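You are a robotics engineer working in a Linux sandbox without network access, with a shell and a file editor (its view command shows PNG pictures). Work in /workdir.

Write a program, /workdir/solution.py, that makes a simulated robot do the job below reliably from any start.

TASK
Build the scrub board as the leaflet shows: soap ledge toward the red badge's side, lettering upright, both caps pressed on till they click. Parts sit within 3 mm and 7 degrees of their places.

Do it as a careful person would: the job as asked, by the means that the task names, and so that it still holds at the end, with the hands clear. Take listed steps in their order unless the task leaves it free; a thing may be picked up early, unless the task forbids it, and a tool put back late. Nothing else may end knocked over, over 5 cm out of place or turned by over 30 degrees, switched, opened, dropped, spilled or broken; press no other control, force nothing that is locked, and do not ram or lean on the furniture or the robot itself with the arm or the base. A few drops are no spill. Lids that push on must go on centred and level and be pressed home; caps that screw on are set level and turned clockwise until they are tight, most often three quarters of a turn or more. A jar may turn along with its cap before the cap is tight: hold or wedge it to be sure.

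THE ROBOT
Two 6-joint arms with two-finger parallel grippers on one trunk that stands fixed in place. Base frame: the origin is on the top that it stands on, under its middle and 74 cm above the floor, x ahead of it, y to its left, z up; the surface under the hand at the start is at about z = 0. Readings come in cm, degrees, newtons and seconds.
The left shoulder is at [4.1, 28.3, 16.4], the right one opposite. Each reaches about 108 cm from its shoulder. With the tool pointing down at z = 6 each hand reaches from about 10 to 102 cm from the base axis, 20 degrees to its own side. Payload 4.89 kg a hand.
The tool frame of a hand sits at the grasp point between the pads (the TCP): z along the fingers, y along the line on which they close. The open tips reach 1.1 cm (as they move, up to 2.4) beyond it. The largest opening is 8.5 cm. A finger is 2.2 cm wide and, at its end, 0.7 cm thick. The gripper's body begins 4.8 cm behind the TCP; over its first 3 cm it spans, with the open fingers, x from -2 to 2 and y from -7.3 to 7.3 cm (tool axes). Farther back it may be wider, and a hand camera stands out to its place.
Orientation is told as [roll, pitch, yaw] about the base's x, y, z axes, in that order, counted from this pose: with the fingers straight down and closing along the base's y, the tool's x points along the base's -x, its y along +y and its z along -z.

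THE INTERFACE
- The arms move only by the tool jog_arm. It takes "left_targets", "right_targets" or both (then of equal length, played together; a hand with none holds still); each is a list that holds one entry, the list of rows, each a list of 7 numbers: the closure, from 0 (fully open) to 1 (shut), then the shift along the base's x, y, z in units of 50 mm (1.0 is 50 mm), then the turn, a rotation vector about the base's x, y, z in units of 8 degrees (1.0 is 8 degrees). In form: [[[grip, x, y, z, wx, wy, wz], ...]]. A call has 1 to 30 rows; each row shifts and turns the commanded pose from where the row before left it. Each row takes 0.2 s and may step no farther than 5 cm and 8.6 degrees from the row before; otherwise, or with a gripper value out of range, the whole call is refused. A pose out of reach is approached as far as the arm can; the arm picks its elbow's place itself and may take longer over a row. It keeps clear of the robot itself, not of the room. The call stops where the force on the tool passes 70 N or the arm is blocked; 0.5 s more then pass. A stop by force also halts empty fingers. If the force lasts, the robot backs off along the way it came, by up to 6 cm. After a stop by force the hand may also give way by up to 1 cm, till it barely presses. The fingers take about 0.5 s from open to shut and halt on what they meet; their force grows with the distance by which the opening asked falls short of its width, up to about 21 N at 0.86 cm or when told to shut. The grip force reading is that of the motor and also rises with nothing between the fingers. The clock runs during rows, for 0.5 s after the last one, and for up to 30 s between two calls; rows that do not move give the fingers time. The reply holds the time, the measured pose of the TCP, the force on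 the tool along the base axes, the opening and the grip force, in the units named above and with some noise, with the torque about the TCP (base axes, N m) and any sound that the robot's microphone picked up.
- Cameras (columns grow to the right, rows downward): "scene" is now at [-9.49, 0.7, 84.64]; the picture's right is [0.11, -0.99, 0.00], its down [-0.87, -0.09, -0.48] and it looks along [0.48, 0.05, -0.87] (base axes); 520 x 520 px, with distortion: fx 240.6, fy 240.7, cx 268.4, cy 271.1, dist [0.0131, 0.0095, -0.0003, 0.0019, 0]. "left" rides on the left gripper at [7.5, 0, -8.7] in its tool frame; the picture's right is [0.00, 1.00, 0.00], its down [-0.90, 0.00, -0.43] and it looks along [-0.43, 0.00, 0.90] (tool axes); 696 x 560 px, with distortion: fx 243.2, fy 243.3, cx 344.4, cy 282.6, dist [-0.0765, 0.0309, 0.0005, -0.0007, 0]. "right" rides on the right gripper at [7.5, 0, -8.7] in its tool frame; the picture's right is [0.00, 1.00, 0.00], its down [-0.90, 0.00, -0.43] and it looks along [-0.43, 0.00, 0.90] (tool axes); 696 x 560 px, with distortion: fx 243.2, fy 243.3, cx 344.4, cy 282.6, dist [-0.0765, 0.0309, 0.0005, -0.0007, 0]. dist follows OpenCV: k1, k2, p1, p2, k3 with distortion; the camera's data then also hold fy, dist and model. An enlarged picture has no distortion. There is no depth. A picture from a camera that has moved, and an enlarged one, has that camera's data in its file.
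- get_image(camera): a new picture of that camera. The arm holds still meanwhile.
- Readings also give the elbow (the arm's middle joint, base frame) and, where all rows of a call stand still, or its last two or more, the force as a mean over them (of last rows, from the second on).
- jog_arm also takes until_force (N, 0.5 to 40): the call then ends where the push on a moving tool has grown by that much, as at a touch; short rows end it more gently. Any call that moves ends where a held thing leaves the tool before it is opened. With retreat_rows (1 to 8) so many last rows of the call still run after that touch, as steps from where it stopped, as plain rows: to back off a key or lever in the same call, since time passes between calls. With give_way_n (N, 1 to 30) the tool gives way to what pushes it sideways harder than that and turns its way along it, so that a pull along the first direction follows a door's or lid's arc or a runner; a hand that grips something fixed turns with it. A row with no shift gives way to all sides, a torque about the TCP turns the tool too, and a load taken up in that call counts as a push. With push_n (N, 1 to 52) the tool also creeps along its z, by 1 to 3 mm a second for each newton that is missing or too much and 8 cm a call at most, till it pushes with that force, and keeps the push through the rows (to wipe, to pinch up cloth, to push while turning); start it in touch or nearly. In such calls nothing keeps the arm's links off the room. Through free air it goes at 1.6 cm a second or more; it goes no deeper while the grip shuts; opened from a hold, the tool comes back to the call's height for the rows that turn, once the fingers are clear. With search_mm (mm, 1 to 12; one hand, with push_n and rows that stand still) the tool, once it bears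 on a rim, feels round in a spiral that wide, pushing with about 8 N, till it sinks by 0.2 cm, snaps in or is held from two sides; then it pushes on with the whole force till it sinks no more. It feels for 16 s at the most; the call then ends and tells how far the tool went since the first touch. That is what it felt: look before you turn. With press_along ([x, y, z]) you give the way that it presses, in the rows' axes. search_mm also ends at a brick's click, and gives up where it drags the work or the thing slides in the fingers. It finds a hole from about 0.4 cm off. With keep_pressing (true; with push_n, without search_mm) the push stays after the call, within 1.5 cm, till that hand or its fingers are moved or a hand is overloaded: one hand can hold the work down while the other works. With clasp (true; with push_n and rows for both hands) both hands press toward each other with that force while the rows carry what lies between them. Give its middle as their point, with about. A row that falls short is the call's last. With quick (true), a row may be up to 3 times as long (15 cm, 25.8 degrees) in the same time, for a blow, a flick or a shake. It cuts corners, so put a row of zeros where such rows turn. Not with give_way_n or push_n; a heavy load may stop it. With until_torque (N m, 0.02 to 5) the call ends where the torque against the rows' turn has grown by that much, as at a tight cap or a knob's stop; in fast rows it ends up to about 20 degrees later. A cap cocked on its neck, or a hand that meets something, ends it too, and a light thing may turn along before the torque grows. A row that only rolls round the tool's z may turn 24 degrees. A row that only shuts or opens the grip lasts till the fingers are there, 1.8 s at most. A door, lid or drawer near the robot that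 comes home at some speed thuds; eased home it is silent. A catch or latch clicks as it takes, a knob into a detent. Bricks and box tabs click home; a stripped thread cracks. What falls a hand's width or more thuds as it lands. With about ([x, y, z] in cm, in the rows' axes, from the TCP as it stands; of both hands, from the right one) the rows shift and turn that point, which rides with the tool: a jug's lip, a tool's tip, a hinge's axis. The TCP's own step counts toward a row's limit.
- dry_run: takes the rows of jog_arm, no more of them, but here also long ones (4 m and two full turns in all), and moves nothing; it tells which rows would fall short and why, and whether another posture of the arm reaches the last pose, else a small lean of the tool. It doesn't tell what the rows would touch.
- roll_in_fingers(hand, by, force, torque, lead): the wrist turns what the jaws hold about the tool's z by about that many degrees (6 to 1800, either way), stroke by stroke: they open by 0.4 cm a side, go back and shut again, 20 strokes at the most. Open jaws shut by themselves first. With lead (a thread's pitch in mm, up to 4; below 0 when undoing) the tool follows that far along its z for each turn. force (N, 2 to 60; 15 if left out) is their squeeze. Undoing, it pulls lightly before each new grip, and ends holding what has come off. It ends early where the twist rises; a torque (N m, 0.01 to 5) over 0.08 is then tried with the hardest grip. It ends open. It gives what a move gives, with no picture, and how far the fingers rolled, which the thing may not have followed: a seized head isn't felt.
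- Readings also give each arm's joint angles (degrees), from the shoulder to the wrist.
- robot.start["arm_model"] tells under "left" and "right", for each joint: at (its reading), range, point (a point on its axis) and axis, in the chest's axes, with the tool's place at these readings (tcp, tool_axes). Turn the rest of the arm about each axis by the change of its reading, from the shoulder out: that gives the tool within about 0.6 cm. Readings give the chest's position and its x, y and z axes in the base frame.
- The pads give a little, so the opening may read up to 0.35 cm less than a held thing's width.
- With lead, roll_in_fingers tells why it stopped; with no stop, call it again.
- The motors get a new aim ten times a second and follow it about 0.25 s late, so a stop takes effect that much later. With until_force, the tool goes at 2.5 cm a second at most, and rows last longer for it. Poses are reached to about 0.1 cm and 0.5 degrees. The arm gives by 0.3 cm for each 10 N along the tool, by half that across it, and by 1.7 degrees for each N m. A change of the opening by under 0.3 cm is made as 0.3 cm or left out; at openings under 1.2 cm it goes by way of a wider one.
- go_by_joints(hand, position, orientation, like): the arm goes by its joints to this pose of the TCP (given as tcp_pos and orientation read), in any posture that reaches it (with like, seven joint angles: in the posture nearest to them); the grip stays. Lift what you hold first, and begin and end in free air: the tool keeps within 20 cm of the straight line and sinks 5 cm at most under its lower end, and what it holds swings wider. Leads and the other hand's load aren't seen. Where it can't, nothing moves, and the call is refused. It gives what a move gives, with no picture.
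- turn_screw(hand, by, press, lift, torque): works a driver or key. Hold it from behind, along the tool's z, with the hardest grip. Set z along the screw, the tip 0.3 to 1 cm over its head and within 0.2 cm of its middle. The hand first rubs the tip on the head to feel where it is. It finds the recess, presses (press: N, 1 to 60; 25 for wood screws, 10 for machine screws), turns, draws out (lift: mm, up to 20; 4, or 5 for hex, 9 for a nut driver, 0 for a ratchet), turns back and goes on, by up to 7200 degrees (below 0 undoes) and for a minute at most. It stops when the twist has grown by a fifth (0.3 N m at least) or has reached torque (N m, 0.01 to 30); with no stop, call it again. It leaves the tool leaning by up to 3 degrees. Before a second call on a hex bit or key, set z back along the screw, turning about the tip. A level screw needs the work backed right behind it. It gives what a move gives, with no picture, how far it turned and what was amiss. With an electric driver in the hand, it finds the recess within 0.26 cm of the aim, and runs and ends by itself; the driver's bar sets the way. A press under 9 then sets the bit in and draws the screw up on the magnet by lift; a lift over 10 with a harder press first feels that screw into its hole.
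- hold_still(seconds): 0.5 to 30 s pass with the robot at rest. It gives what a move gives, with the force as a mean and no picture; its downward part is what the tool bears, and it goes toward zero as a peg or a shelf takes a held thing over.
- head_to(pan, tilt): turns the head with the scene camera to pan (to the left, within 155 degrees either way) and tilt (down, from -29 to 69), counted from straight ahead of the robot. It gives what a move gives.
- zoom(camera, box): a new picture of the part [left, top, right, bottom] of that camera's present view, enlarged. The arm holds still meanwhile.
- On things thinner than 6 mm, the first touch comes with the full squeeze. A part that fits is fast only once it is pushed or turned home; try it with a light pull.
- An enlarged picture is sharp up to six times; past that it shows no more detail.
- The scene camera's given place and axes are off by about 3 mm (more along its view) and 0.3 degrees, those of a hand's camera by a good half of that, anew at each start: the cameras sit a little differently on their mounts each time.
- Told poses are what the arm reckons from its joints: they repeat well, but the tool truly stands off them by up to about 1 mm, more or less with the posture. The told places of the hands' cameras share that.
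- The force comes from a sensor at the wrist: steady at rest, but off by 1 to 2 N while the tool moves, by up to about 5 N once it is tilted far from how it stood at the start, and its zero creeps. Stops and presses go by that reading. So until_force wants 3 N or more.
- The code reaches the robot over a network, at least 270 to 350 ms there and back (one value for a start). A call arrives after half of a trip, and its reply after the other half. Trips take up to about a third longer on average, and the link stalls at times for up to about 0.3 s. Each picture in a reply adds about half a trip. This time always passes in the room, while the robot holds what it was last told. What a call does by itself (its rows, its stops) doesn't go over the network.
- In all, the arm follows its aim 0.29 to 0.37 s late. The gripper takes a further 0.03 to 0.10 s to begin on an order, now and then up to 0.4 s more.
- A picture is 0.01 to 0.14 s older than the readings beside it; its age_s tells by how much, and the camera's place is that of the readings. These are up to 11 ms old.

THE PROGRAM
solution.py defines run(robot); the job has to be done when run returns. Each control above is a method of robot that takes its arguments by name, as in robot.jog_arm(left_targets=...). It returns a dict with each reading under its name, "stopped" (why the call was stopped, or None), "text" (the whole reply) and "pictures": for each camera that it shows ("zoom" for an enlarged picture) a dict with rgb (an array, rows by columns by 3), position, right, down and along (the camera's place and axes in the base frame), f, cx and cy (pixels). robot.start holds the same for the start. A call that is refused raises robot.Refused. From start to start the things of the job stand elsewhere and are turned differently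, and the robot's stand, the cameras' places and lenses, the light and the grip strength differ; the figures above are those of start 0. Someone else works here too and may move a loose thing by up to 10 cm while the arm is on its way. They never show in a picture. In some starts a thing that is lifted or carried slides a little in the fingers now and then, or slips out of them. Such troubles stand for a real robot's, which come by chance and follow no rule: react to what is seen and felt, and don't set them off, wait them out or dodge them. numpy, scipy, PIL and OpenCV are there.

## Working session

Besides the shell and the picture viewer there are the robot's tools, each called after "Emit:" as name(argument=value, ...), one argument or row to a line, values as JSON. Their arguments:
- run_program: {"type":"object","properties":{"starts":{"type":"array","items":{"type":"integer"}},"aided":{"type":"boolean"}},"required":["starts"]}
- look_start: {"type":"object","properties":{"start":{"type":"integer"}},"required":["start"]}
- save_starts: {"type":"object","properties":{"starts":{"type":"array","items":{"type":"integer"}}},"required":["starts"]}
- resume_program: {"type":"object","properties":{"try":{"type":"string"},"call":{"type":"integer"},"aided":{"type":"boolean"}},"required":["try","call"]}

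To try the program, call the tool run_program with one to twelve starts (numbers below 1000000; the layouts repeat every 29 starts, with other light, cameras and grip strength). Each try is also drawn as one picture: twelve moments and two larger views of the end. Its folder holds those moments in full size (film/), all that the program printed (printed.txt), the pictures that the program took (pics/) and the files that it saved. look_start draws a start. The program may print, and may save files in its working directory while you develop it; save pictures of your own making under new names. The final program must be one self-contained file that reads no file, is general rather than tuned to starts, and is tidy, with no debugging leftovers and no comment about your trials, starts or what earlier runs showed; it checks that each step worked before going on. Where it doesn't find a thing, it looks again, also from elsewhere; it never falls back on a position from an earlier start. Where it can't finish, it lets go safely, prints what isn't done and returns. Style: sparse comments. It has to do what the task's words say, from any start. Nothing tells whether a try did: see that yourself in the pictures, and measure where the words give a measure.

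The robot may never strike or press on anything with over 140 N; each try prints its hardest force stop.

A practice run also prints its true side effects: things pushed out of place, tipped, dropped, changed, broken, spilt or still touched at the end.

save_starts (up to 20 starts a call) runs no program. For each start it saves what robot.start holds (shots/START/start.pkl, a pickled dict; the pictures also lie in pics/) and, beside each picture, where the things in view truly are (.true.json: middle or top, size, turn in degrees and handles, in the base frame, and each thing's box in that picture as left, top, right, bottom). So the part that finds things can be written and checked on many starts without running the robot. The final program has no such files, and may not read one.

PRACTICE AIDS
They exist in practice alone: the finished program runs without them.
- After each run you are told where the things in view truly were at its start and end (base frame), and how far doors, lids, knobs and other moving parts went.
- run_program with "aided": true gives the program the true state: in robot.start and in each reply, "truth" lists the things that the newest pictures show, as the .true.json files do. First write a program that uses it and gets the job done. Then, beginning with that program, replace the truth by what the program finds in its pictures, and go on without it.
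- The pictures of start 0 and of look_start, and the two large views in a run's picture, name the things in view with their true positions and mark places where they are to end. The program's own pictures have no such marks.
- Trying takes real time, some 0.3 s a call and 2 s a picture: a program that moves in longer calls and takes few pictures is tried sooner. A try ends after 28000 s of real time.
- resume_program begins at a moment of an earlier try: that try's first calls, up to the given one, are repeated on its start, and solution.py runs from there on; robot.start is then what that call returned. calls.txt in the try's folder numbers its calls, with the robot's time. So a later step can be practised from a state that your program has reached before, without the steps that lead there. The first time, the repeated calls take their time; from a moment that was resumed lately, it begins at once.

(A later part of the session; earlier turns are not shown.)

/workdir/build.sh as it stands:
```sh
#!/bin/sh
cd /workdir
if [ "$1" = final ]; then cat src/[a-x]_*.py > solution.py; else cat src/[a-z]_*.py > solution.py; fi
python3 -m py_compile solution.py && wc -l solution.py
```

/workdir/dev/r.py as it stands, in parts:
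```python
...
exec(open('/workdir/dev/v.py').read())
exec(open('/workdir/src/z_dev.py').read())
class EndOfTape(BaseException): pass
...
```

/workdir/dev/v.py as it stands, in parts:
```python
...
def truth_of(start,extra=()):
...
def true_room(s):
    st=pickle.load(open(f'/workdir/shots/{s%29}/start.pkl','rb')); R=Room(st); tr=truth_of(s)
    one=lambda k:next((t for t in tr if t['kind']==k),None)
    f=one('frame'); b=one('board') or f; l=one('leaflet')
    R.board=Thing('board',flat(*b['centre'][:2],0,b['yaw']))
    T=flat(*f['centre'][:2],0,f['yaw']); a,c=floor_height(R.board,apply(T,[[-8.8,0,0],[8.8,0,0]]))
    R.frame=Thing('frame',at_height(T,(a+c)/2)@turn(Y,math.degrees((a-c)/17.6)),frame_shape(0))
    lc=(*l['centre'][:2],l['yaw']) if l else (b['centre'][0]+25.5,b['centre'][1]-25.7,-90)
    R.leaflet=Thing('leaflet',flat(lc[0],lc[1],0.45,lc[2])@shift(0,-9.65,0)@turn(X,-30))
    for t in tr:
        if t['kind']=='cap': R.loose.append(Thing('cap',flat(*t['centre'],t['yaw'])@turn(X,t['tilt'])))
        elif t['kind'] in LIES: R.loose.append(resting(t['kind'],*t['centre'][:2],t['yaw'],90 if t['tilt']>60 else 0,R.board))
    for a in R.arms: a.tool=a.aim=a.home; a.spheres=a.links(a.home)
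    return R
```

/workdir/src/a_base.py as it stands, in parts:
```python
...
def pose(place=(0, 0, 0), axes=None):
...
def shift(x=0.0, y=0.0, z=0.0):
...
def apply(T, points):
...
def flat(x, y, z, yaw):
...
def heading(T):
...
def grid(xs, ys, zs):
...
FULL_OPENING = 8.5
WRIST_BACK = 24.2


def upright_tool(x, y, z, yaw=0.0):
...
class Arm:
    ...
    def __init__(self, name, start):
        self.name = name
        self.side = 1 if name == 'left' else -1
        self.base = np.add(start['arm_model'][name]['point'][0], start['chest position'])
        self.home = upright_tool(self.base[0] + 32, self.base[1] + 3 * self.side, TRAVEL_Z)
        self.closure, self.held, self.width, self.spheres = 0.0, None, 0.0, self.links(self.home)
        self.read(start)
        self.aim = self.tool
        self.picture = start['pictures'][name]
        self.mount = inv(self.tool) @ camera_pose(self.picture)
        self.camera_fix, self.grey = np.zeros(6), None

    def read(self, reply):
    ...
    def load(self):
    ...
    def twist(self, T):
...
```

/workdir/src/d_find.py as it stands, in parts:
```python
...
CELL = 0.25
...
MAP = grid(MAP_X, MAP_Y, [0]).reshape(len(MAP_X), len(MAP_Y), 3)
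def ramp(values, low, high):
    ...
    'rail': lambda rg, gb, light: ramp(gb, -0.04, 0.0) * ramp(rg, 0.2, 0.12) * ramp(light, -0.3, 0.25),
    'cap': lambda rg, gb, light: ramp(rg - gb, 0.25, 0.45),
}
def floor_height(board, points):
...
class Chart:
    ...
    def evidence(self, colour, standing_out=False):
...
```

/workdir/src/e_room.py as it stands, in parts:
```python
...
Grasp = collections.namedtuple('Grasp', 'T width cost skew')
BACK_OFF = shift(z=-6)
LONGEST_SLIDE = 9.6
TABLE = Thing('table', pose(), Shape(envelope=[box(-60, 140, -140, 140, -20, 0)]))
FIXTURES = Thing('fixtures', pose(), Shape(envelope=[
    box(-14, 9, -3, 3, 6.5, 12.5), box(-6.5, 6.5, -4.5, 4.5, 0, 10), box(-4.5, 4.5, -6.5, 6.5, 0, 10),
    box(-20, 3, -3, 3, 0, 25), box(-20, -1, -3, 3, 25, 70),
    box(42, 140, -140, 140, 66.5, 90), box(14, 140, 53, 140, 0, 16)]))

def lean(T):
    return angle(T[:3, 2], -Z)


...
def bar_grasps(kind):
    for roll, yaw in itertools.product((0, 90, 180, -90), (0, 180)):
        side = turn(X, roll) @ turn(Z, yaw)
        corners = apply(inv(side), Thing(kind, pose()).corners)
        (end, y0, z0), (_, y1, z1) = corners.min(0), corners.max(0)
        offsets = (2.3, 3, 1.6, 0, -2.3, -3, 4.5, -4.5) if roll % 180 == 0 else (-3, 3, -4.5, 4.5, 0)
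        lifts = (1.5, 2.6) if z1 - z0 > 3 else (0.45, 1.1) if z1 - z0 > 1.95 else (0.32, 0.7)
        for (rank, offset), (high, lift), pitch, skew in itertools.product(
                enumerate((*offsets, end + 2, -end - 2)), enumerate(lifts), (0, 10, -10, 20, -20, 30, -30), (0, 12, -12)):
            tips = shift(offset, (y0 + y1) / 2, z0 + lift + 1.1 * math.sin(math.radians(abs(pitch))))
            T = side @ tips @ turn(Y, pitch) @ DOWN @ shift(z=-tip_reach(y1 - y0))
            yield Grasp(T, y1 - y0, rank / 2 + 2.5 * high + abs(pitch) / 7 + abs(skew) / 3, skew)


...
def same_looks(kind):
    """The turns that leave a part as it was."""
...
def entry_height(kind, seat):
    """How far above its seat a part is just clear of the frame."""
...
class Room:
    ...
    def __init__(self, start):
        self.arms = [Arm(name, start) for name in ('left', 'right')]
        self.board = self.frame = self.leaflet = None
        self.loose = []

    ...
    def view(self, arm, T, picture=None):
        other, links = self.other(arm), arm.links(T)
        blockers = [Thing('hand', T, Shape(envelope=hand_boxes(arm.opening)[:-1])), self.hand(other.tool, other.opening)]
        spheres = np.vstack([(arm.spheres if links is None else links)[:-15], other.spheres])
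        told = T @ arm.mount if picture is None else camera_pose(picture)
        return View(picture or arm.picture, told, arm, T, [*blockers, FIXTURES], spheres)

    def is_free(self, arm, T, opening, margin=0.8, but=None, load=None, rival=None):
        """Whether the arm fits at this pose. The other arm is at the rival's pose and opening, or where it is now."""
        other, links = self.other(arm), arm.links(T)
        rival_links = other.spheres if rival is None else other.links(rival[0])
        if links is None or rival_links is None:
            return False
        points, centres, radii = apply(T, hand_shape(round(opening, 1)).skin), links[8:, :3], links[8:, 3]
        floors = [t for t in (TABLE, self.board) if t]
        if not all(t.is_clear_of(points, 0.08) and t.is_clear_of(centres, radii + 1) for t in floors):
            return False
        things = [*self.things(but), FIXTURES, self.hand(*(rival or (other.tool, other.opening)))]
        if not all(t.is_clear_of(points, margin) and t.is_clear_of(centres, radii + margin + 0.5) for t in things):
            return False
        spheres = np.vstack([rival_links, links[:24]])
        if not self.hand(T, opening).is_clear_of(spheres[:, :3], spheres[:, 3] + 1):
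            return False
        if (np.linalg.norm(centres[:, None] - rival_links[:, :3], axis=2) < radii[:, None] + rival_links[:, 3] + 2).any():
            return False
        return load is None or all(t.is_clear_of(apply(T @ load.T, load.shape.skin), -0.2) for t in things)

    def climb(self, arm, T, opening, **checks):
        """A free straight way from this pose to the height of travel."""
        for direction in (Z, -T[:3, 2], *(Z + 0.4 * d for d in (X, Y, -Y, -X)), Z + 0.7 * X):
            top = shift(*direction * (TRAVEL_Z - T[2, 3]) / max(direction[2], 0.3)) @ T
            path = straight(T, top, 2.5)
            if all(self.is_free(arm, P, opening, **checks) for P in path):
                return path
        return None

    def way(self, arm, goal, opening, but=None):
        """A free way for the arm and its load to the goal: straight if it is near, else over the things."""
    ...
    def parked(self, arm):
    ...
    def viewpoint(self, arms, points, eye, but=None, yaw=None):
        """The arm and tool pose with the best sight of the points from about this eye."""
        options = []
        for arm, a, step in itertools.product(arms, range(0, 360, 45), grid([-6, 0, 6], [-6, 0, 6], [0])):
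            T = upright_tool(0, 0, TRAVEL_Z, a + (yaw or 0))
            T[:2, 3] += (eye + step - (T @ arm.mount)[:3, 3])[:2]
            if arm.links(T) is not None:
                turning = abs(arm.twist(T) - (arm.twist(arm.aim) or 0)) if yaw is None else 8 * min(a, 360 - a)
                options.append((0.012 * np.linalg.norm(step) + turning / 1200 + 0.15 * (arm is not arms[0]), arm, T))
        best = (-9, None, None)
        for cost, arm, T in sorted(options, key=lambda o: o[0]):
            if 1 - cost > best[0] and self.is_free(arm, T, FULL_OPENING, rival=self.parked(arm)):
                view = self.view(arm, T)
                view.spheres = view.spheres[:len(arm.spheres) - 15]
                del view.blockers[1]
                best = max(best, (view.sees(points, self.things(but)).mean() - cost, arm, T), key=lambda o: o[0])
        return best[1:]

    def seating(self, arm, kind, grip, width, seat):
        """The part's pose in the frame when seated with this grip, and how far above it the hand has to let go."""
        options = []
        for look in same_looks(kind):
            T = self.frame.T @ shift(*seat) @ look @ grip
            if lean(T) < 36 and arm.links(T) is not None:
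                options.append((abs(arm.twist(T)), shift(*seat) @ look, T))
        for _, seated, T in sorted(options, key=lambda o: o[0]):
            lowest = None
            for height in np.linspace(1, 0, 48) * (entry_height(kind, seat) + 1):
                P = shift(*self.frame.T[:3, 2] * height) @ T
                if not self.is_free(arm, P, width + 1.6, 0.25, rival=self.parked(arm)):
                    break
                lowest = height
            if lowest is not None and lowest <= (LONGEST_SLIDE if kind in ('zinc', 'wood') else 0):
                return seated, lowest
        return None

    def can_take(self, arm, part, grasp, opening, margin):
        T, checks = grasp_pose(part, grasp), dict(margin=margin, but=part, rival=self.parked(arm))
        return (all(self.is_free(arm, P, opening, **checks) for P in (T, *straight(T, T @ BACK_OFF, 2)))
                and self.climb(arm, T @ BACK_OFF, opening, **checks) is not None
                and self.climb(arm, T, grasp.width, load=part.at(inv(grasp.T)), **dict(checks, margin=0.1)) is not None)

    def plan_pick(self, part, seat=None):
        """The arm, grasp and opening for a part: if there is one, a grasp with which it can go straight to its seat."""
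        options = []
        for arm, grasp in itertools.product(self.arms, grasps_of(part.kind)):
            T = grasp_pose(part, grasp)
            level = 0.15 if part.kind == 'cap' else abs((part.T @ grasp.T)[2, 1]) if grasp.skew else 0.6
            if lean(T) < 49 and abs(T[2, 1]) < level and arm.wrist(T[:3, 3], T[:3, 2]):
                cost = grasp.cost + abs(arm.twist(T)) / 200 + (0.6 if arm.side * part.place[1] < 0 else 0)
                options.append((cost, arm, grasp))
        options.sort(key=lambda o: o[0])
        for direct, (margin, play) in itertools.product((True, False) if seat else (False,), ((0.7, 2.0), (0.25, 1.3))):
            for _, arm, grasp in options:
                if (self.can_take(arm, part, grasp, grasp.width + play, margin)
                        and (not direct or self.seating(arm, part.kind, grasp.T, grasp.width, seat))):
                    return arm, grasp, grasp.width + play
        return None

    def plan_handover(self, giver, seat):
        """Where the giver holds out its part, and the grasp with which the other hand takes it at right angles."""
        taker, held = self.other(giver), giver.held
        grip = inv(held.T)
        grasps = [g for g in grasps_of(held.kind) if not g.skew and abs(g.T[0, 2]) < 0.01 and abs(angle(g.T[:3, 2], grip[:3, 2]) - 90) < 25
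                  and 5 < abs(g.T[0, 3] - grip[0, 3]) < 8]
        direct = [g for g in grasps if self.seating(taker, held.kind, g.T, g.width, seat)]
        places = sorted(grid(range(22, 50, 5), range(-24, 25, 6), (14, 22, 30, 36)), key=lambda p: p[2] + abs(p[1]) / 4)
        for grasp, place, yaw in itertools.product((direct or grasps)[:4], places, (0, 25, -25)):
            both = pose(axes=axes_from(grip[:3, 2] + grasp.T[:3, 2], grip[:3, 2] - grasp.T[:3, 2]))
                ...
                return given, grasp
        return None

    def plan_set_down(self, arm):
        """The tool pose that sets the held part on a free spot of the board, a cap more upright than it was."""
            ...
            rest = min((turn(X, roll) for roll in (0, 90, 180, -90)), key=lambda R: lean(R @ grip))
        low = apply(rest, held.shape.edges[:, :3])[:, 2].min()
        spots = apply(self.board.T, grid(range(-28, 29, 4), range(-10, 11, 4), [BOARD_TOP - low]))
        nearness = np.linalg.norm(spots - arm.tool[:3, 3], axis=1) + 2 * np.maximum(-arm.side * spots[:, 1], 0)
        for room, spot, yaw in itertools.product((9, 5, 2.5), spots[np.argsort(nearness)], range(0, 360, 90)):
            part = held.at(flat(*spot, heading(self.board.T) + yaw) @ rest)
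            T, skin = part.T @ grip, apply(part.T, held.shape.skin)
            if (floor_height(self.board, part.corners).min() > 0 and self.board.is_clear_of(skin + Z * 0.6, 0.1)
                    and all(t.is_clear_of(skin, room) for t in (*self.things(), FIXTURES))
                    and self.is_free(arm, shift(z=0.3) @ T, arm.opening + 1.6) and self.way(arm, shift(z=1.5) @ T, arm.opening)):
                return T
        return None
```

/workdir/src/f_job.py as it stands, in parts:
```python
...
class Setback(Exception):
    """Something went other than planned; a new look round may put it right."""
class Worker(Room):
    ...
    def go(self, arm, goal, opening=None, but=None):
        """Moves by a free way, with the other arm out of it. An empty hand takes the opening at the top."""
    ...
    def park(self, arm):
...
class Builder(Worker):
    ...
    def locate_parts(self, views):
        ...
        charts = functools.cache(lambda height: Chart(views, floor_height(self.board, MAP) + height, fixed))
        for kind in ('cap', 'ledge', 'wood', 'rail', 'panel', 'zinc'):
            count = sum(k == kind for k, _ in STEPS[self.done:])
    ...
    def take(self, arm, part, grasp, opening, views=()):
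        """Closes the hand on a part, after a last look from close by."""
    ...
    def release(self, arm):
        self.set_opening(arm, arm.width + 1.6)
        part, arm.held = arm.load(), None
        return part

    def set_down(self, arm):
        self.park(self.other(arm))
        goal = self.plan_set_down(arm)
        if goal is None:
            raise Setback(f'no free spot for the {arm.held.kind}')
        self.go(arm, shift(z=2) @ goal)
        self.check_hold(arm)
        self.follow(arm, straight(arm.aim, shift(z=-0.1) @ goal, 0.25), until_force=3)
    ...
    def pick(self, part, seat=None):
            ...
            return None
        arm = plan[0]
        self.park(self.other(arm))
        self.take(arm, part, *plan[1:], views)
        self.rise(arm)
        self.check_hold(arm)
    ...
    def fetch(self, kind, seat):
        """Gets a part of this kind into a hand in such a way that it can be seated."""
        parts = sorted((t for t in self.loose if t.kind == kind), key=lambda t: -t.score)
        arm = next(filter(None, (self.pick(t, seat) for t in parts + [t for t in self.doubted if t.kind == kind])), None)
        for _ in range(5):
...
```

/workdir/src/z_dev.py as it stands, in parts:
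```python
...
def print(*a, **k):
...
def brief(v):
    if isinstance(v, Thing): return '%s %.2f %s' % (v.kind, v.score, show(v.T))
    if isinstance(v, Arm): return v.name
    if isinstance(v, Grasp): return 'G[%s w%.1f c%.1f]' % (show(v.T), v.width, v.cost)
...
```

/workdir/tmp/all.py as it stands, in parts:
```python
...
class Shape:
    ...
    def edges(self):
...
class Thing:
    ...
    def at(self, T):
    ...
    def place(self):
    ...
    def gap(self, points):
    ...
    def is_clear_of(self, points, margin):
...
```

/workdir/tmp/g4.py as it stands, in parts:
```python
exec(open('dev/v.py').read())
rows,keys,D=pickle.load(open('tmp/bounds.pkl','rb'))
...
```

```bash
cd /workdir; python3 - <<'E'
E_='src/e_room.py'
s=open(E_).read()
i=s.index('    def is_free(self'); j=s.index('    def climb(')
s=s[:i]+'''    def is_free(self, arm, T, opening, margin=0.8, but=None, load=None, rival=None):
        """Whether the arm fits at this pose. The other arm is at the rival's pose and opening, or where it is now."""
        other, links = self.other(arm), arm.links(T)
        rival_links = other.spheres if rival is None else other.links(rival[0])
        if links is None or rival_links is None:
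            return False
        if min(sphere_gap(links[WRIST], links[UPPER_ARM]), sphere_gap(links[MOVING], rival_links)) < SELF_MARGIN:
            return False
        hand, spheres = self.hand(T, opening), np.vstack([rival_links, links[UPPER_ARM]])
        if not hand.is_clear_of(spheres[:, :3], spheres[:, 3] + SELF_MARGIN - 0.4):
            return False
        points, centres, radii = apply(T, hand.shape.skin), links[MOVING, :3], links[MOVING, 3]
        if not all(t.is_clear_of(points, 0.08) and t.is_clear_of(centres, radii + 1) for t in (TABLE, self.board) if t):
            return False
        things = [*self.things(but), FIXTURES, self.hand(*(rival or (other.tool, other.opening)))]
        if not all(t.is_clear_of(points, margin) and t.is_clear_of(centres, radii + margin + 0.5) for t in things):
            return False
        return load is None or all(t.is_clear_of(apply(T @ load.T, load.shape.skin), -0.2) for t in things)

'''+s[j:]
s=s.replace("LONGEST_SLIDE = 9.6\n","LONGEST_SLIDE = 9.6\nSELF_MARGIN = 4.3\n")
s=s.replace("def lean(T):","def sphere_gap(a, b):\n    return (np.linalg.norm(a[:, None, :3] - b[:, :3], axis=2) - a[:, None, 3] - b[:, 3]).min()\n\n\ndef lean(T):")
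s=s.replace("(0, 10, -10, 20, -20, 30, -30), (0, 12, -12)","(0, 10, -10, 20, -20, 30, -30, 42, -42), (0, 12, -12)")
s=s.replace(".spheres if links is None else links)[:-15]",".spheres if links is None else links)[:WRIST.start]").replace("view.spheres[:len(arm.spheres) - 15]","view.spheres[:WRIST.start]")
open(E_,'w').write(s)
A='src/a_base.py'
s=open(A).read()
s=s.replace("WRIST_BACK = 24.2\n","WRIST_BACK = 24.2\nUPPER_ARM, MOVING, WRIST = slice(0, 18), slice(8, None), slice(34, None)\n")
open(A,'w').write(s)
s=open('dev/v.py').read()
s=s.replace("tr=truth_of(s)\n","tr=truth_of(s,json.load(open(f'/workdir/tmp/truth{s%29}.json')) if os.path.exists(f'/workdir/tmp/truth{s%29}.json') else ())\n")
s=s.replace("b=one('board') or f;","b=one('board') or dict(centre=apply(flat(*one('ledge')['centre'],one('ledge')['yaw']),[-22.2,-8.3,0]),yaw=one('ledge')['yaw']);").replace("b['centre'][0]+25.5,b['centre'][1]-25.7","b['centre'][0]+27,b['centre'][1]-31")
open('dev/v.py','w').write(s)
E
cat > tmp/p4.py <<'E'
exec(open('dev/v.py').read())
for s in map(int,sys.argv[1:]):
    R=true_room(s); out=[]; t0=time.time()
    for part in R.loose:
        if part.place[1]<-12 and part.kind!='cap': continue
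        p=R.plan_pick(part)
        if not p or p[1].cost>4 and part.kind!='cap': out.append('%s(%.0f,%.0f y%.0f):%s'%(part.kind,*part.place[:2],heading(part.T),p and '%s%.1f'%(p[0].name[0],p[1].cost)))
    print(s,' '.join(out),'%.0fs'%(time.time()-t0),flush=True)
E
(timeout 570 python3 tmp/p4.py $(seq 0 14) > tmp/o1.txt &  timeout 570 python3 tmp/p4.py $(seq 15 28) > tmp/o2.txt; wait); cat tmp/o1.txt tmp/o2.txt
```

```text
0  3s
1 zinc(25,42 y-74):l4.3 4s
2  3s
3 zinc(13,28 y8):l9.0 wood(43,25 y-90):l6.5 5s
4  3s
5  3s
6 wood(47,28 y-92):l9.4 4s
7  3s
8  3s
9 cap(52,-6 y76):None 3s
10  3s
11  3s
12 zinc(17,30 y-157):l10.5 zinc(36,26 y-91):l7.0 wood(33,25 y85):l5.4 7s
13  3s
14  4s
15  3s
16  3s
17 wood(42,25 y-90):l5.5 3s
18 wood(27,37 y78):l4.8 3s
19 zinc(37,25 y-90):l5.9 4s
20 zinc(9,26 y39):l4.3 cap(43,-15 y-148):None 3s
21 rail(12,1 y-89):l8.0 4s
22  3s
23  3s
24 zinc(16,27 y14):l9.0 3s
25  4s
26  3s
27 zinc(17,32 y-125):l6.5 3s
28  3s
```

```bash
cd /workdir; ./build.sh
```

```text
1557 solution.py
```

Emit:
run_program(
  starts=[17],
)

```text
start 17: the program ran to its end; ended at 132 s after 42 calls; force stops 0; side effects: wb slat0 is still touched; picture: runs/014_start17/film.png
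truly, at the start (base frame, cm): scrub board frame middle [37.1, 3.0, 14.0], turned -90.0 degrees; zinc slat middle [25.3, 32.5, 1.9], turned 89.0 degrees; zinc slat middle [31.9, -19.2, 1.9], turned -90.0 degrees; zinc slat middle [37.2, 31.0, 1.9], turned 104.0 degrees; zinc slat middle [26.3, -19.2, 1.9], turned -90.0 degrees; wooden slat middle [31.2, 30.7, 1.9], turned -79.0 degrees; wooden slat middle [37.5, -19.2, 1.9], turned -90.0 degrees; wooden slat middle [42.5, 25.2, 1.9], turned -90.0 degrees; soap ledge middle [45.4, -19.2, 1.9], turned -90.0 degrees; head panel middle [48.1, 25.2, 3.1], turned -90.0 degrees; crown rail middle [24.6, 2.2, 1.6], turned -89.0 degrees; dowel cap middle [48.9, 1.6, 2.0], turned 49.0 degrees; dowel cap middle [31.5, 0.0, 2.0], turned -90.0 degrees; scrubber parts board middle [37.1, 3.0, 0.9], turned -90.0 degrees; filter board middle [60.0, -2.0, 68.5], turned -90.0 degrees; scrub board leaflet middle [63.0, -26.6, 13.3], turned -88.0 degrees
truly, at the end (base frame, cm): scrub board frame middle [37.1, 3.0, 14.0], turned -90.0 degrees; zinc slat middle [25.4, 32.5, 31.4], turned 89.0 degrees; zinc slat middle [31.9, -19.2, 1.9], turned -90.0 degrees; zinc slat middle [37.2, 31.0, 1.9], turned 104.0 degrees; zinc slat middle [26.3, -19.2, 1.9], turned -90.0 degrees; wooden slat middle [31.2, 30.7, 1.9], turned -79.0 degrees; wooden slat middle [37.5, -19.2, 1.9], turned -90.0 degrees; wooden slat middle [42.5, 25.2, 1.9], turned -90.0 degrees; soap ledge middle [45.4, -19.2, 1.9], turned -90.0 degrees; head panel middle [48.1, 25.2, 3.1], turned -90.0 degrees; crown rail middle [24.6, 2.2, 1.6], turned -89.0 degrees; dowel cap middle [48.9, 1.6, 2.0], turned 49.0 degrees; dowel cap middle [31.5, 0.0, 2.0], turned -90.0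 degrees; scrub board leaflet middle [63.0, -26.6, 13.3], turned -88.0 degrees; scrubber parts board middle [37.1, 3.0, 0.9], turned -90.0 degrees
Step 1: no free spot for the zinc.
Step 1: no free spot for the zinc.
At the end: no free spot for the zinc.
Not done: zinc, zinc, zinc, zinc, wood, wood, wood, ledge, panel, rail, cap, cap
calls 43 views 16 cpu 65 robot time 131.8
```

```bash
cd /workdir; cat > lg.sh <<'E'
#!/bin/sh
# lg.sh start [from] [to] : compact log
d=$(ls -d /workdir/runs/*_start$1 | tail -1)
sed -n "${2:-1},${3:-9999}p" $d/log.txt | sed -E 's/ypr //g; s/ +/ /g; s/\[ /[/g; s/ \]/]/g; s/-> None //; s/view//g; s/left hand out of reach, approached as far as the arm can//' | cut -c1-${W:-200}
E
chmod +x lg.sh; ./lg.sh 17 19 90
```

```text
 #34 inspect [zinc 0.75 (25.24 32.51 1.84) [88.7 0. 0.2]] -> [zinc 0.75 (25.37 32.49 1.90) [88.8 0.1 -0.2], [13, 14]] 
 #40 take [left, zinc 0.75 (25.37 32.49 1.90) [88.8 0.1 -0.2], G[(-3.16 0.00 2.18) [-0. -20. 180.] w1.3 c2.9], 3.30, [13, 14]] open 1.29
 #41 check_hold [left] open 1.29
 #41 plan_set_down [left] 
Step 1: no free spot for the zinc.
 #42 plan_set_down [left] 
Step 1: no free spot for the zinc.
 #43 plan_set_down [left] 
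At the end: no free spot for the zinc.
Not done: zinc, zinc, zinc, zinc, wood, wood, wood, ledge, panel, rail, cap, cap
```

```bash
cd /workdir; python3 - <<'E'
def sub(f,a,b,n=1):
    s=open(f).read(); assert s.count(a)>=1,(f,a); open(f,'w').write(s.replace(a,b,n))
E_='src/e_room.py'; F='src/f_job.py'; D='src/d_find.py'
s=open(E_).read()
i=s.index('    def seating(self'); j=s.index('    def can_take(')
s=s[:i]+'''    def seating(self, arm, kind, grip, width, seat):
        """The part's pose in the frame when seated with this grip, and how far above it the hand has to let go."""
        def is_free(T, height):
            P = shift(*self.frame.T[:3, 2] * height) @ T
            return self.is_free(arm, P, width + 1.6, 0.25, rival=self.parked(arm))

        options, top = [], entry_height(kind, seat) + 1
        slide = min(LONGEST_SLIDE, top - 3.5) if kind in ('zinc', 'wood') else 0
        for look in same_looks(kind):
            T = self.frame.T @ shift(*seat) @ look @ grip
            if lean(T) < 44 and arm.links(T) is not None:
                options.append((abs(arm.twist(T)), shift(*seat) @ look, T))
        for _, seated, T in sorted(options, key=lambda o: o[0]):
            if all(is_free(T, height) for height in np.arange(slide, top + 1, 1.0)):
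                return seated, min(itertools.takewhile(lambda h: is_free(T, h), np.linspace(slide, 0, 33)))
        return None

'''+s[j:]
i=s.index('        options.sort(key=lambda o: o[0])\n        for direct'); j=s.index('    def plan_handover(')
s=s[:i]+'''        options.sort(key=lambda o: o[0])
        detour = None
        for extra, margin, play in ((0, 0.7, 2.0), (3, 0.25, 1.3)):
            for cost, arm, grasp in options:
                direct = seat is None or self.seating(arm, part.kind, grasp.T, grasp.width, seat)
                if (direct or not detour) and self.can_take(arm, part, grasp, grasp.width + play, margin):
                    if direct:
                        return Pick(arm, grasp, grasp.width + play, cost + extra)
                    detour = Pick(arm, grasp, grasp.width + play, cost + 30)
        return detour

'''+s[j:]
s=s.replace("""                direct = seat is None or self.seating(arm, part.kind, grasp.T, grasp.width, seat)
                if (direct or not detour) and self.can_take(arm, part, grasp, grasp.width + play, margin):
                    if direct:
                        return Pick(arm, grasp, grasp.width + play, cost + extra)
                    detour = Pick(arm, grasp, grasp.width + play, cost + 30)
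""","""                fits = seat and min(lean(look @ grasp.T) for look in same_looks(part.kind)[:4]) < 36
                if (fits or not detour) and self.can_take(arm, part, grasp, grasp.width + play, margin):
                    if seat is None or fits and self.seating(arm, part.kind, grasp.T, grasp.width, seat):
                        return Pick(arm, grasp, grasp.width + play, cost + extra)
                    detour = detour or Pick(arm, grasp, grasp.width + play, cost + 30)
""")
s=s.replace("BACK_OFF = shift","Pick = collections.namedtuple('Pick', 'arm grasp opening cost')\nBACK_OFF = shift")
i=s.index('        low = apply(rest, held.shape.edges')
s=s[:i]+'''        low = apply(rest, held.shape.edges[:, :3])[:, 2].min()
        spots = grid(np.arange(14, 62, 3), np.arange(-38, 46, 3), [0])
        spots[:, 2] = floor_height(self.board, spots) - low
        remote = np.linalg.norm(spots - (36, 24 * arm.side, 0), axis=1) + 12 * (floor_height(self.board, spots) == 0)
        gaps = np.min([t.gap(spots) for t in (*self.things(), FIXTURES)], 0)
        for room in (9, 5, 2.5):
            for k, yaw in itertools.product(np.argsort(remote), range(0, 360, 90)):
                part = held.at(flat(*spots[k], heading(self.board.T) + yaw) @ rest)
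                T, skin = part.T @ grip, apply(part.T, held.shape.skin)
                if (gaps[k] > room and self.is_bare(part) and all(t.is_clear_of(skin, room) for t in (*self.things(), FIXTURES))
                        and self.is_free(arm, shift(z=0.3) @ T, arm.opening + 1.6) and self.way(arm, shift(z=2) @ T, arm.opening)):
                    return T
        return None

    def is_bare(self, part):
        """Whether the part would stand wholly on the flat of the board, or wholly on table that was seen to be empty."""
        ground = apply(part.T, part.shape.skin) * (1, 1, 0)
        ground = np.vstack([ground + step for step in grid([-1, 1], [-1, 1], [0])])
        heights = floor_height(self.board, ground)
        if heights.any():
            return heights.all() and self.board.is_clear_of(ground + 1.5 * Z, 0.3)
        cells = np.rint((ground - MAP[0, 0])[:, :2] / CELL).astype(int)
        return self.bare[tuple(np.clip(cells, 0, np.array(self.bare.shape) - 1).T)].all()
'''
s=s.replace("self.board = self.frame = self.leaflet = None","self.board = self.frame = self.leaflet = self.bare = None")
open(E_,'w').write(s)
sub(D,"    'cap': lambda","    'table': lambda rg, gb, light: ramp(abs(rg) + abs(gb), 0.2, 0.1) * ramp(abs(light + 0.1), 0.8, 0.6),\n    'cap': lambda")
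sub(F,"        for kind in ('cap', 'ledge'","        self.bare = cv2.erode(cv2.blur(charts(1.1).evidence('table'), (3, 3)), np.ones((9, 9))) > 0.6\n        for kind in ('cap', 'ledge'")
sub(F,"""        arm = plan[0]
        self.park(self.other(arm))
        self.take(arm, part, *plan[1:], views)
""","""        arm = plan.arm
        self.park(self.other(arm))
        self.take(arm, part, plan.grasp, plan.opening, views)
        arm.source = arm.aim
""")
sub(F,"""        goal = self.plan_set_down(arm)
        if goal is None:
            raise Setback(f'no free spot for the {arm.held.kind}')
""","""        goal = self.plan_set_down(arm)
        goal = arm.source if goal is None else goal
        if goal is None:
            raise Setback(f'no free spot for the {arm.held.kind}')
""")
sub(F,"        part, arm.held = arm.load(), None\n","        part, arm.held, arm.source = arm.load(), None, None\n")
sub(F,"""        parts = sorted((t for t in self.loose if t.kind == kind), key=lambda t: -t.score)
""","""        parts = [t for t in self.loose if t.kind == kind]
        if len(parts) > 1 and kind != 'cap':
            parts.sort(key=lambda t: getattr(self.plan_pick(t, seat), 'cost', 99) - 5 * t.score)
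""")
sub('src/a_base.py',"self.closure, self.held, self.width, self.spheres = 0.0, None, 0.0, self.links(self.home)","self.held = self.source = None\n        self.closure, self.width, self.spheres = 0.0, 0.0, self.links(self.home)")
sub('src/z_dev.py',"    if isinstance(v, Arm)","    if isinstance(v, Pick): return brief(tuple(v))\n    if isinstance(v, Arm)")
E
./build.sh
```

```text
1580 solution.py
```

Emit:
run_program(
  starts=[17],
)

```text
start 17: the program ran to its end; ended at 710 s after 322 calls; force stops 0; side effects: none; picture: runs/015_start17/film.png
truly, at the start (base frame, cm): scrub board frame middle [37.1, 3.0, 14.0], turned -90.0 degrees; zinc slat middle [25.3, 32.5, 1.9], turned 89.0 degrees; zinc slat middle [31.9, -19.2, 1.9], turned -90.0 degrees; zinc slat middle [37.2, 31.0, 1.9], turned 104.0 degrees; zinc slat middle [26.3, -19.2, 1.9], turned -90.0 degrees; wooden slat middle [31.2, 30.7, 1.9], turned -79.0 degrees; wooden slat middle [37.5, -19.2, 1.9], turned -90.0 degrees; wooden slat middle [42.5, 25.2, 1.9], turned -90.0 degrees; soap ledge middle [45.4, -19.2, 1.9], turned -90.0 degrees; head panel middle [48.1, 25.2, 3.1], turned -90.0 degrees; crown rail middle [24.6, 2.2, 1.6], turned -89.0 degrees; dowel cap middle [48.9, 1.6, 2.0], turned 49.0 degrees; dowel cap middle [31.5, 0.0, 2.0], turned -90.0 degrees; scrubber parts board middle [37.1, 3.0, 0.9], turned -90.0 degrees; filter board middle [60.0, -2.0, 68.5], turned -90.0 degrees; scrub board leaflet middle [63.0, -26.6, 13.3], turned -88.0 degrees
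truly, at the end (base frame, cm): scrub board frame middle [37.1, 3.0, 14.0], turned -90.0 degrees; zinc slat middle [37.0, 3.0, 11.5], turned -90.0 degrees; zinc slat middle [37.1, 3.0, 7.5], turned -90.0 degrees; zinc slat middle [37.1, 2.9, 5.5], turned 90.0 degrees; zinc slat middle [37.1, 3.1, 9.5], turned -90.0 degrees; wooden slat middle [37.1, 3.0, 13.5], turned -90.0 degrees; wooden slat middle [37.0, 3.0, 15.5], turned -90.0 degrees; wooden slat middle [26.5, 43.0, 1.0], turned -180.0 degrees; soap ledge middle [45.4, -19.2, 1.9], turned -90.0 degrees; head panel middle [48.1, 25.2, 3.1], turned -90.0 degrees; crown rail middle [24.6, 2.2, 1.6], turned -89.0 degrees; dowel cap middle [48.9, 1.6, 2.0], turned 49.0 degrees; dowel cap middle [31.5, 0.0, 2.0], turned -90.0 degrees; folded orange t-shirt middle [35.1, 64.0, 3.1], turned -89.0 degrees; folded orange t-shirt middle [36.1, 64.4, 1.0], turned -91.0 degrees; scrub board leaflet middle [63.0, -26.6, 13.3], turned -88.0 degrees
Step 4: the zinc does not go in.
Step 7: the wood has turned in the hand.
Not done: wood, ledge, panel, rail, cap, cap
calls 323 views 95 cpu 105 robot time 709.9
```

```bash
cd /workdir; ./lg.sh 17 19 70
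```

```text
 #34 inspect [zinc 0.76 (37.15 30.99 1.87) [103.6 0. 0.4]] -> [zinc 0.70 (37.28 30.99 1.98) [1.036e+02 1.000e-01 -3.000e-01], [13, 14]] 
 #42 take [left, zinc 0.70 (37.28 30.99 1.98) [1.036e+02 1.000e-01 -3.000e-01], G[(-2.30 0.00 1.95) [-0. 0. 180.] w1.3 c0.0], 3.30, [13, 14]] open 1.33
 #43 check_hold [left] open 1.33
 #45 check_hold [left, 16] zinc 0.00 (2.40 0.00 2.05) [1.000e-01 -1.000e-01 -1.798e+02] seen 0.64
 #45 track_frame [[16]] frame 0.78 (37.08 2.99 0.93) [-90. -0. -0.]
 #47 check_hold [left, 17] zinc 0.00 (2.34 0.03 2.01) [-2.000e-01 1.000e-01 -1.798e+02] seen 0.67
 #47 track_frame [[16, 17]] frame 0.77 (37.09 3.01 0.95) [-90.1 0.1 -0.]
 #50 check_hold [left] open 1.29
 #51 check_hold [left, 18] zinc 0.00 (2.36 0.02 2.04) [-0.3 -0.2 -179.9] seen 0.65
 #52 check_hold [left] open 1.29
 #52 lower [left, (0.00 0.00 4.50) [180. 0. 0.], 9.30, 20.75] -> True 
 #56 is_seated [0, [left]] -> True 
 #61 inspect [zinc 0.70 (31.86 -19.25 1.75) [90. 0. 0.1]] -> [zinc 0.76 (31.91 -19.23 1.80) [89.9 -0.2 -0.5], [20, 21]] 
 #69 take [right, zinc 0.76 (31.91 -19.23 1.80) [89.9 -0.2 -0.5], G[(2.30 0.00 1.95) [180. 0. 180.] w1.3 c0.0], 3.30, [20, 21]] open 1.33
 #70 check_hold [right] open 1.29
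 #72 check_hold [right, 23] zinc 0.00 (2.37 0.01 2.00) [179.9 1.7 -180.] seen 0.70
 #72 track_frame [[23]] frame 0.72 (37.19 2.89 0.92) [-90. -0.1 0.3]
 #74 check_hold [right, 24] zinc 0.00 (2.39 0.01 1.99) [-180. 1.9 179.8] seen 0.68
 #74 track_frame [[23, 24]] frame 0.75 (37.19 2.90 0.93) [-89.9 -0.1 0.2]
 #77 t=204 stopped in row 5 (right hand): the force on the tool changed by as much as was asked; the commanded pose now lies on the row's line, as far along as the tool got | ["stopped in row 5 (right
 #78 check_hold [right] open 1.29
 #78 lower [right, (0.00 0.00 6.50) [180. 0. 0.], 7.50, 18.75] -> False 
 #81 check_hold [right, 25] zinc 0.00 (2.40 0.00 2.03) [180. 1.8 179.8] seen 0.69
 #81 track_frame [[25]] frame 0.72 (37.19 2.87 0.92) [-90. -0.1 0.2]
 #83 check_hold [right, 26] zinc 0.00 (2.41 -0.03 2.01) [180. 1.9 -179.9] seen 0.69
 #83 track_frame [[25, 26]] frame 0.74 (37.19 2.89 0.92) [-89.9 -0.2 0.2]
 #87 check_hold [right] open 1.29
 #88 check_hold [right, 27] zinc 0.00 (2.41 0.02 2.05) [-179.9 2.3 180.] seen 0.66
 #88 t=221 stopped in row 16 (right hand): the force on the tool changed by as much as was asked; the commanded pose now lies on the row's line, as far along as the tool got | ["stopped in row 16 (rig
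 #89 check_hold [right] open 1.29
 #89 lower [right, (0.00 0.00 6.50) [180. 0. 0.], 7.50, 18.75] -> False 
 #92 check_hold [right, 28] zinc 0.00 (2.39 0.02 2.04) [180. 2. -179.9] seen 0.69
 #92 track_frame [[28]] frame 0.71 (37.18 2.86 0.91) [-90. -0.2 0.2]
 #94 check_hold [right, 29] zinc 0.00 (2.40 -0.01 2.01) [180. 2.2 -179.8] seen 0.69
 #94 track_frame [[28, 29]] frame 0.72 (37.17 2.89 0.91) [-89.9 -0.2 0.2]
 #97 check_hold [right] open 1.29
 #98 check_hold [right, 30] zinc 0.00 (2.38 0.01 2.09) [-179.9 2.3 -179.4] seen 0.69
 #99 check_hold [right] open 1.29
 #99 lower [right, (0.00 0.00 6.50) [180. 0. 0.], 7.50, 18.75] -> True 
 #103 is_seated [1, [right]] -> True 
 #107 inspect [zinc 0.67 (26.24 -19.25 1.81) [90. 0. 0.2]] -> [zinc 0.78 (26.27 -19.23 1.76) [90. -0.1 -0.1], [32, 33]] 
 #113 take [right, zinc 0.78 (26.27 -19.23 1.76) [90. -0.1 -0.1], G[(2.30 0.00 1.95) [180. 0. 180.] w1.3 c0.0], 3.30, [32, 33]] open 1.29
 #114 check_hold [right] open 1.29
 #116 check_hold [right, 35] zinc 0.00 (2.44 0.01 2.25) [180. 0. -180.] seen 0.57
 #116 track_frame [[35]] frame 0.77 (37.18 2.87 0.91) [-89.9 -0.2 0.3]
 #118 check_hold [right, 36] zinc 0.00 (2.41 -0.02 2.04) [179.9 2.5 -179.6] seen 0.71
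 #118 track_frame [[35, 36]] frame 0.77 (37.18 2.92 0.91) [-89.9 -0.1 0.3]
 #120 check_hold [right] open 1.29
 #121 check_hold [right, 37] zinc 0.00 (2.43 0.01 2.05) [-180. 2.6 -179.3] seen 0.64
 #121 t=285 stopped in row 4 (right hand): the force on the tool changed by as much as was asked; the commanded pose now lies on the row's line, as far along as the tool got | ["stopped in row 4 (righ
 #122 check_hold [right] open 1.29
 #122 lower [right, (0.00 0.00 8.50) [180. 0. 0.], 5.70, 16.75] -> False 
```

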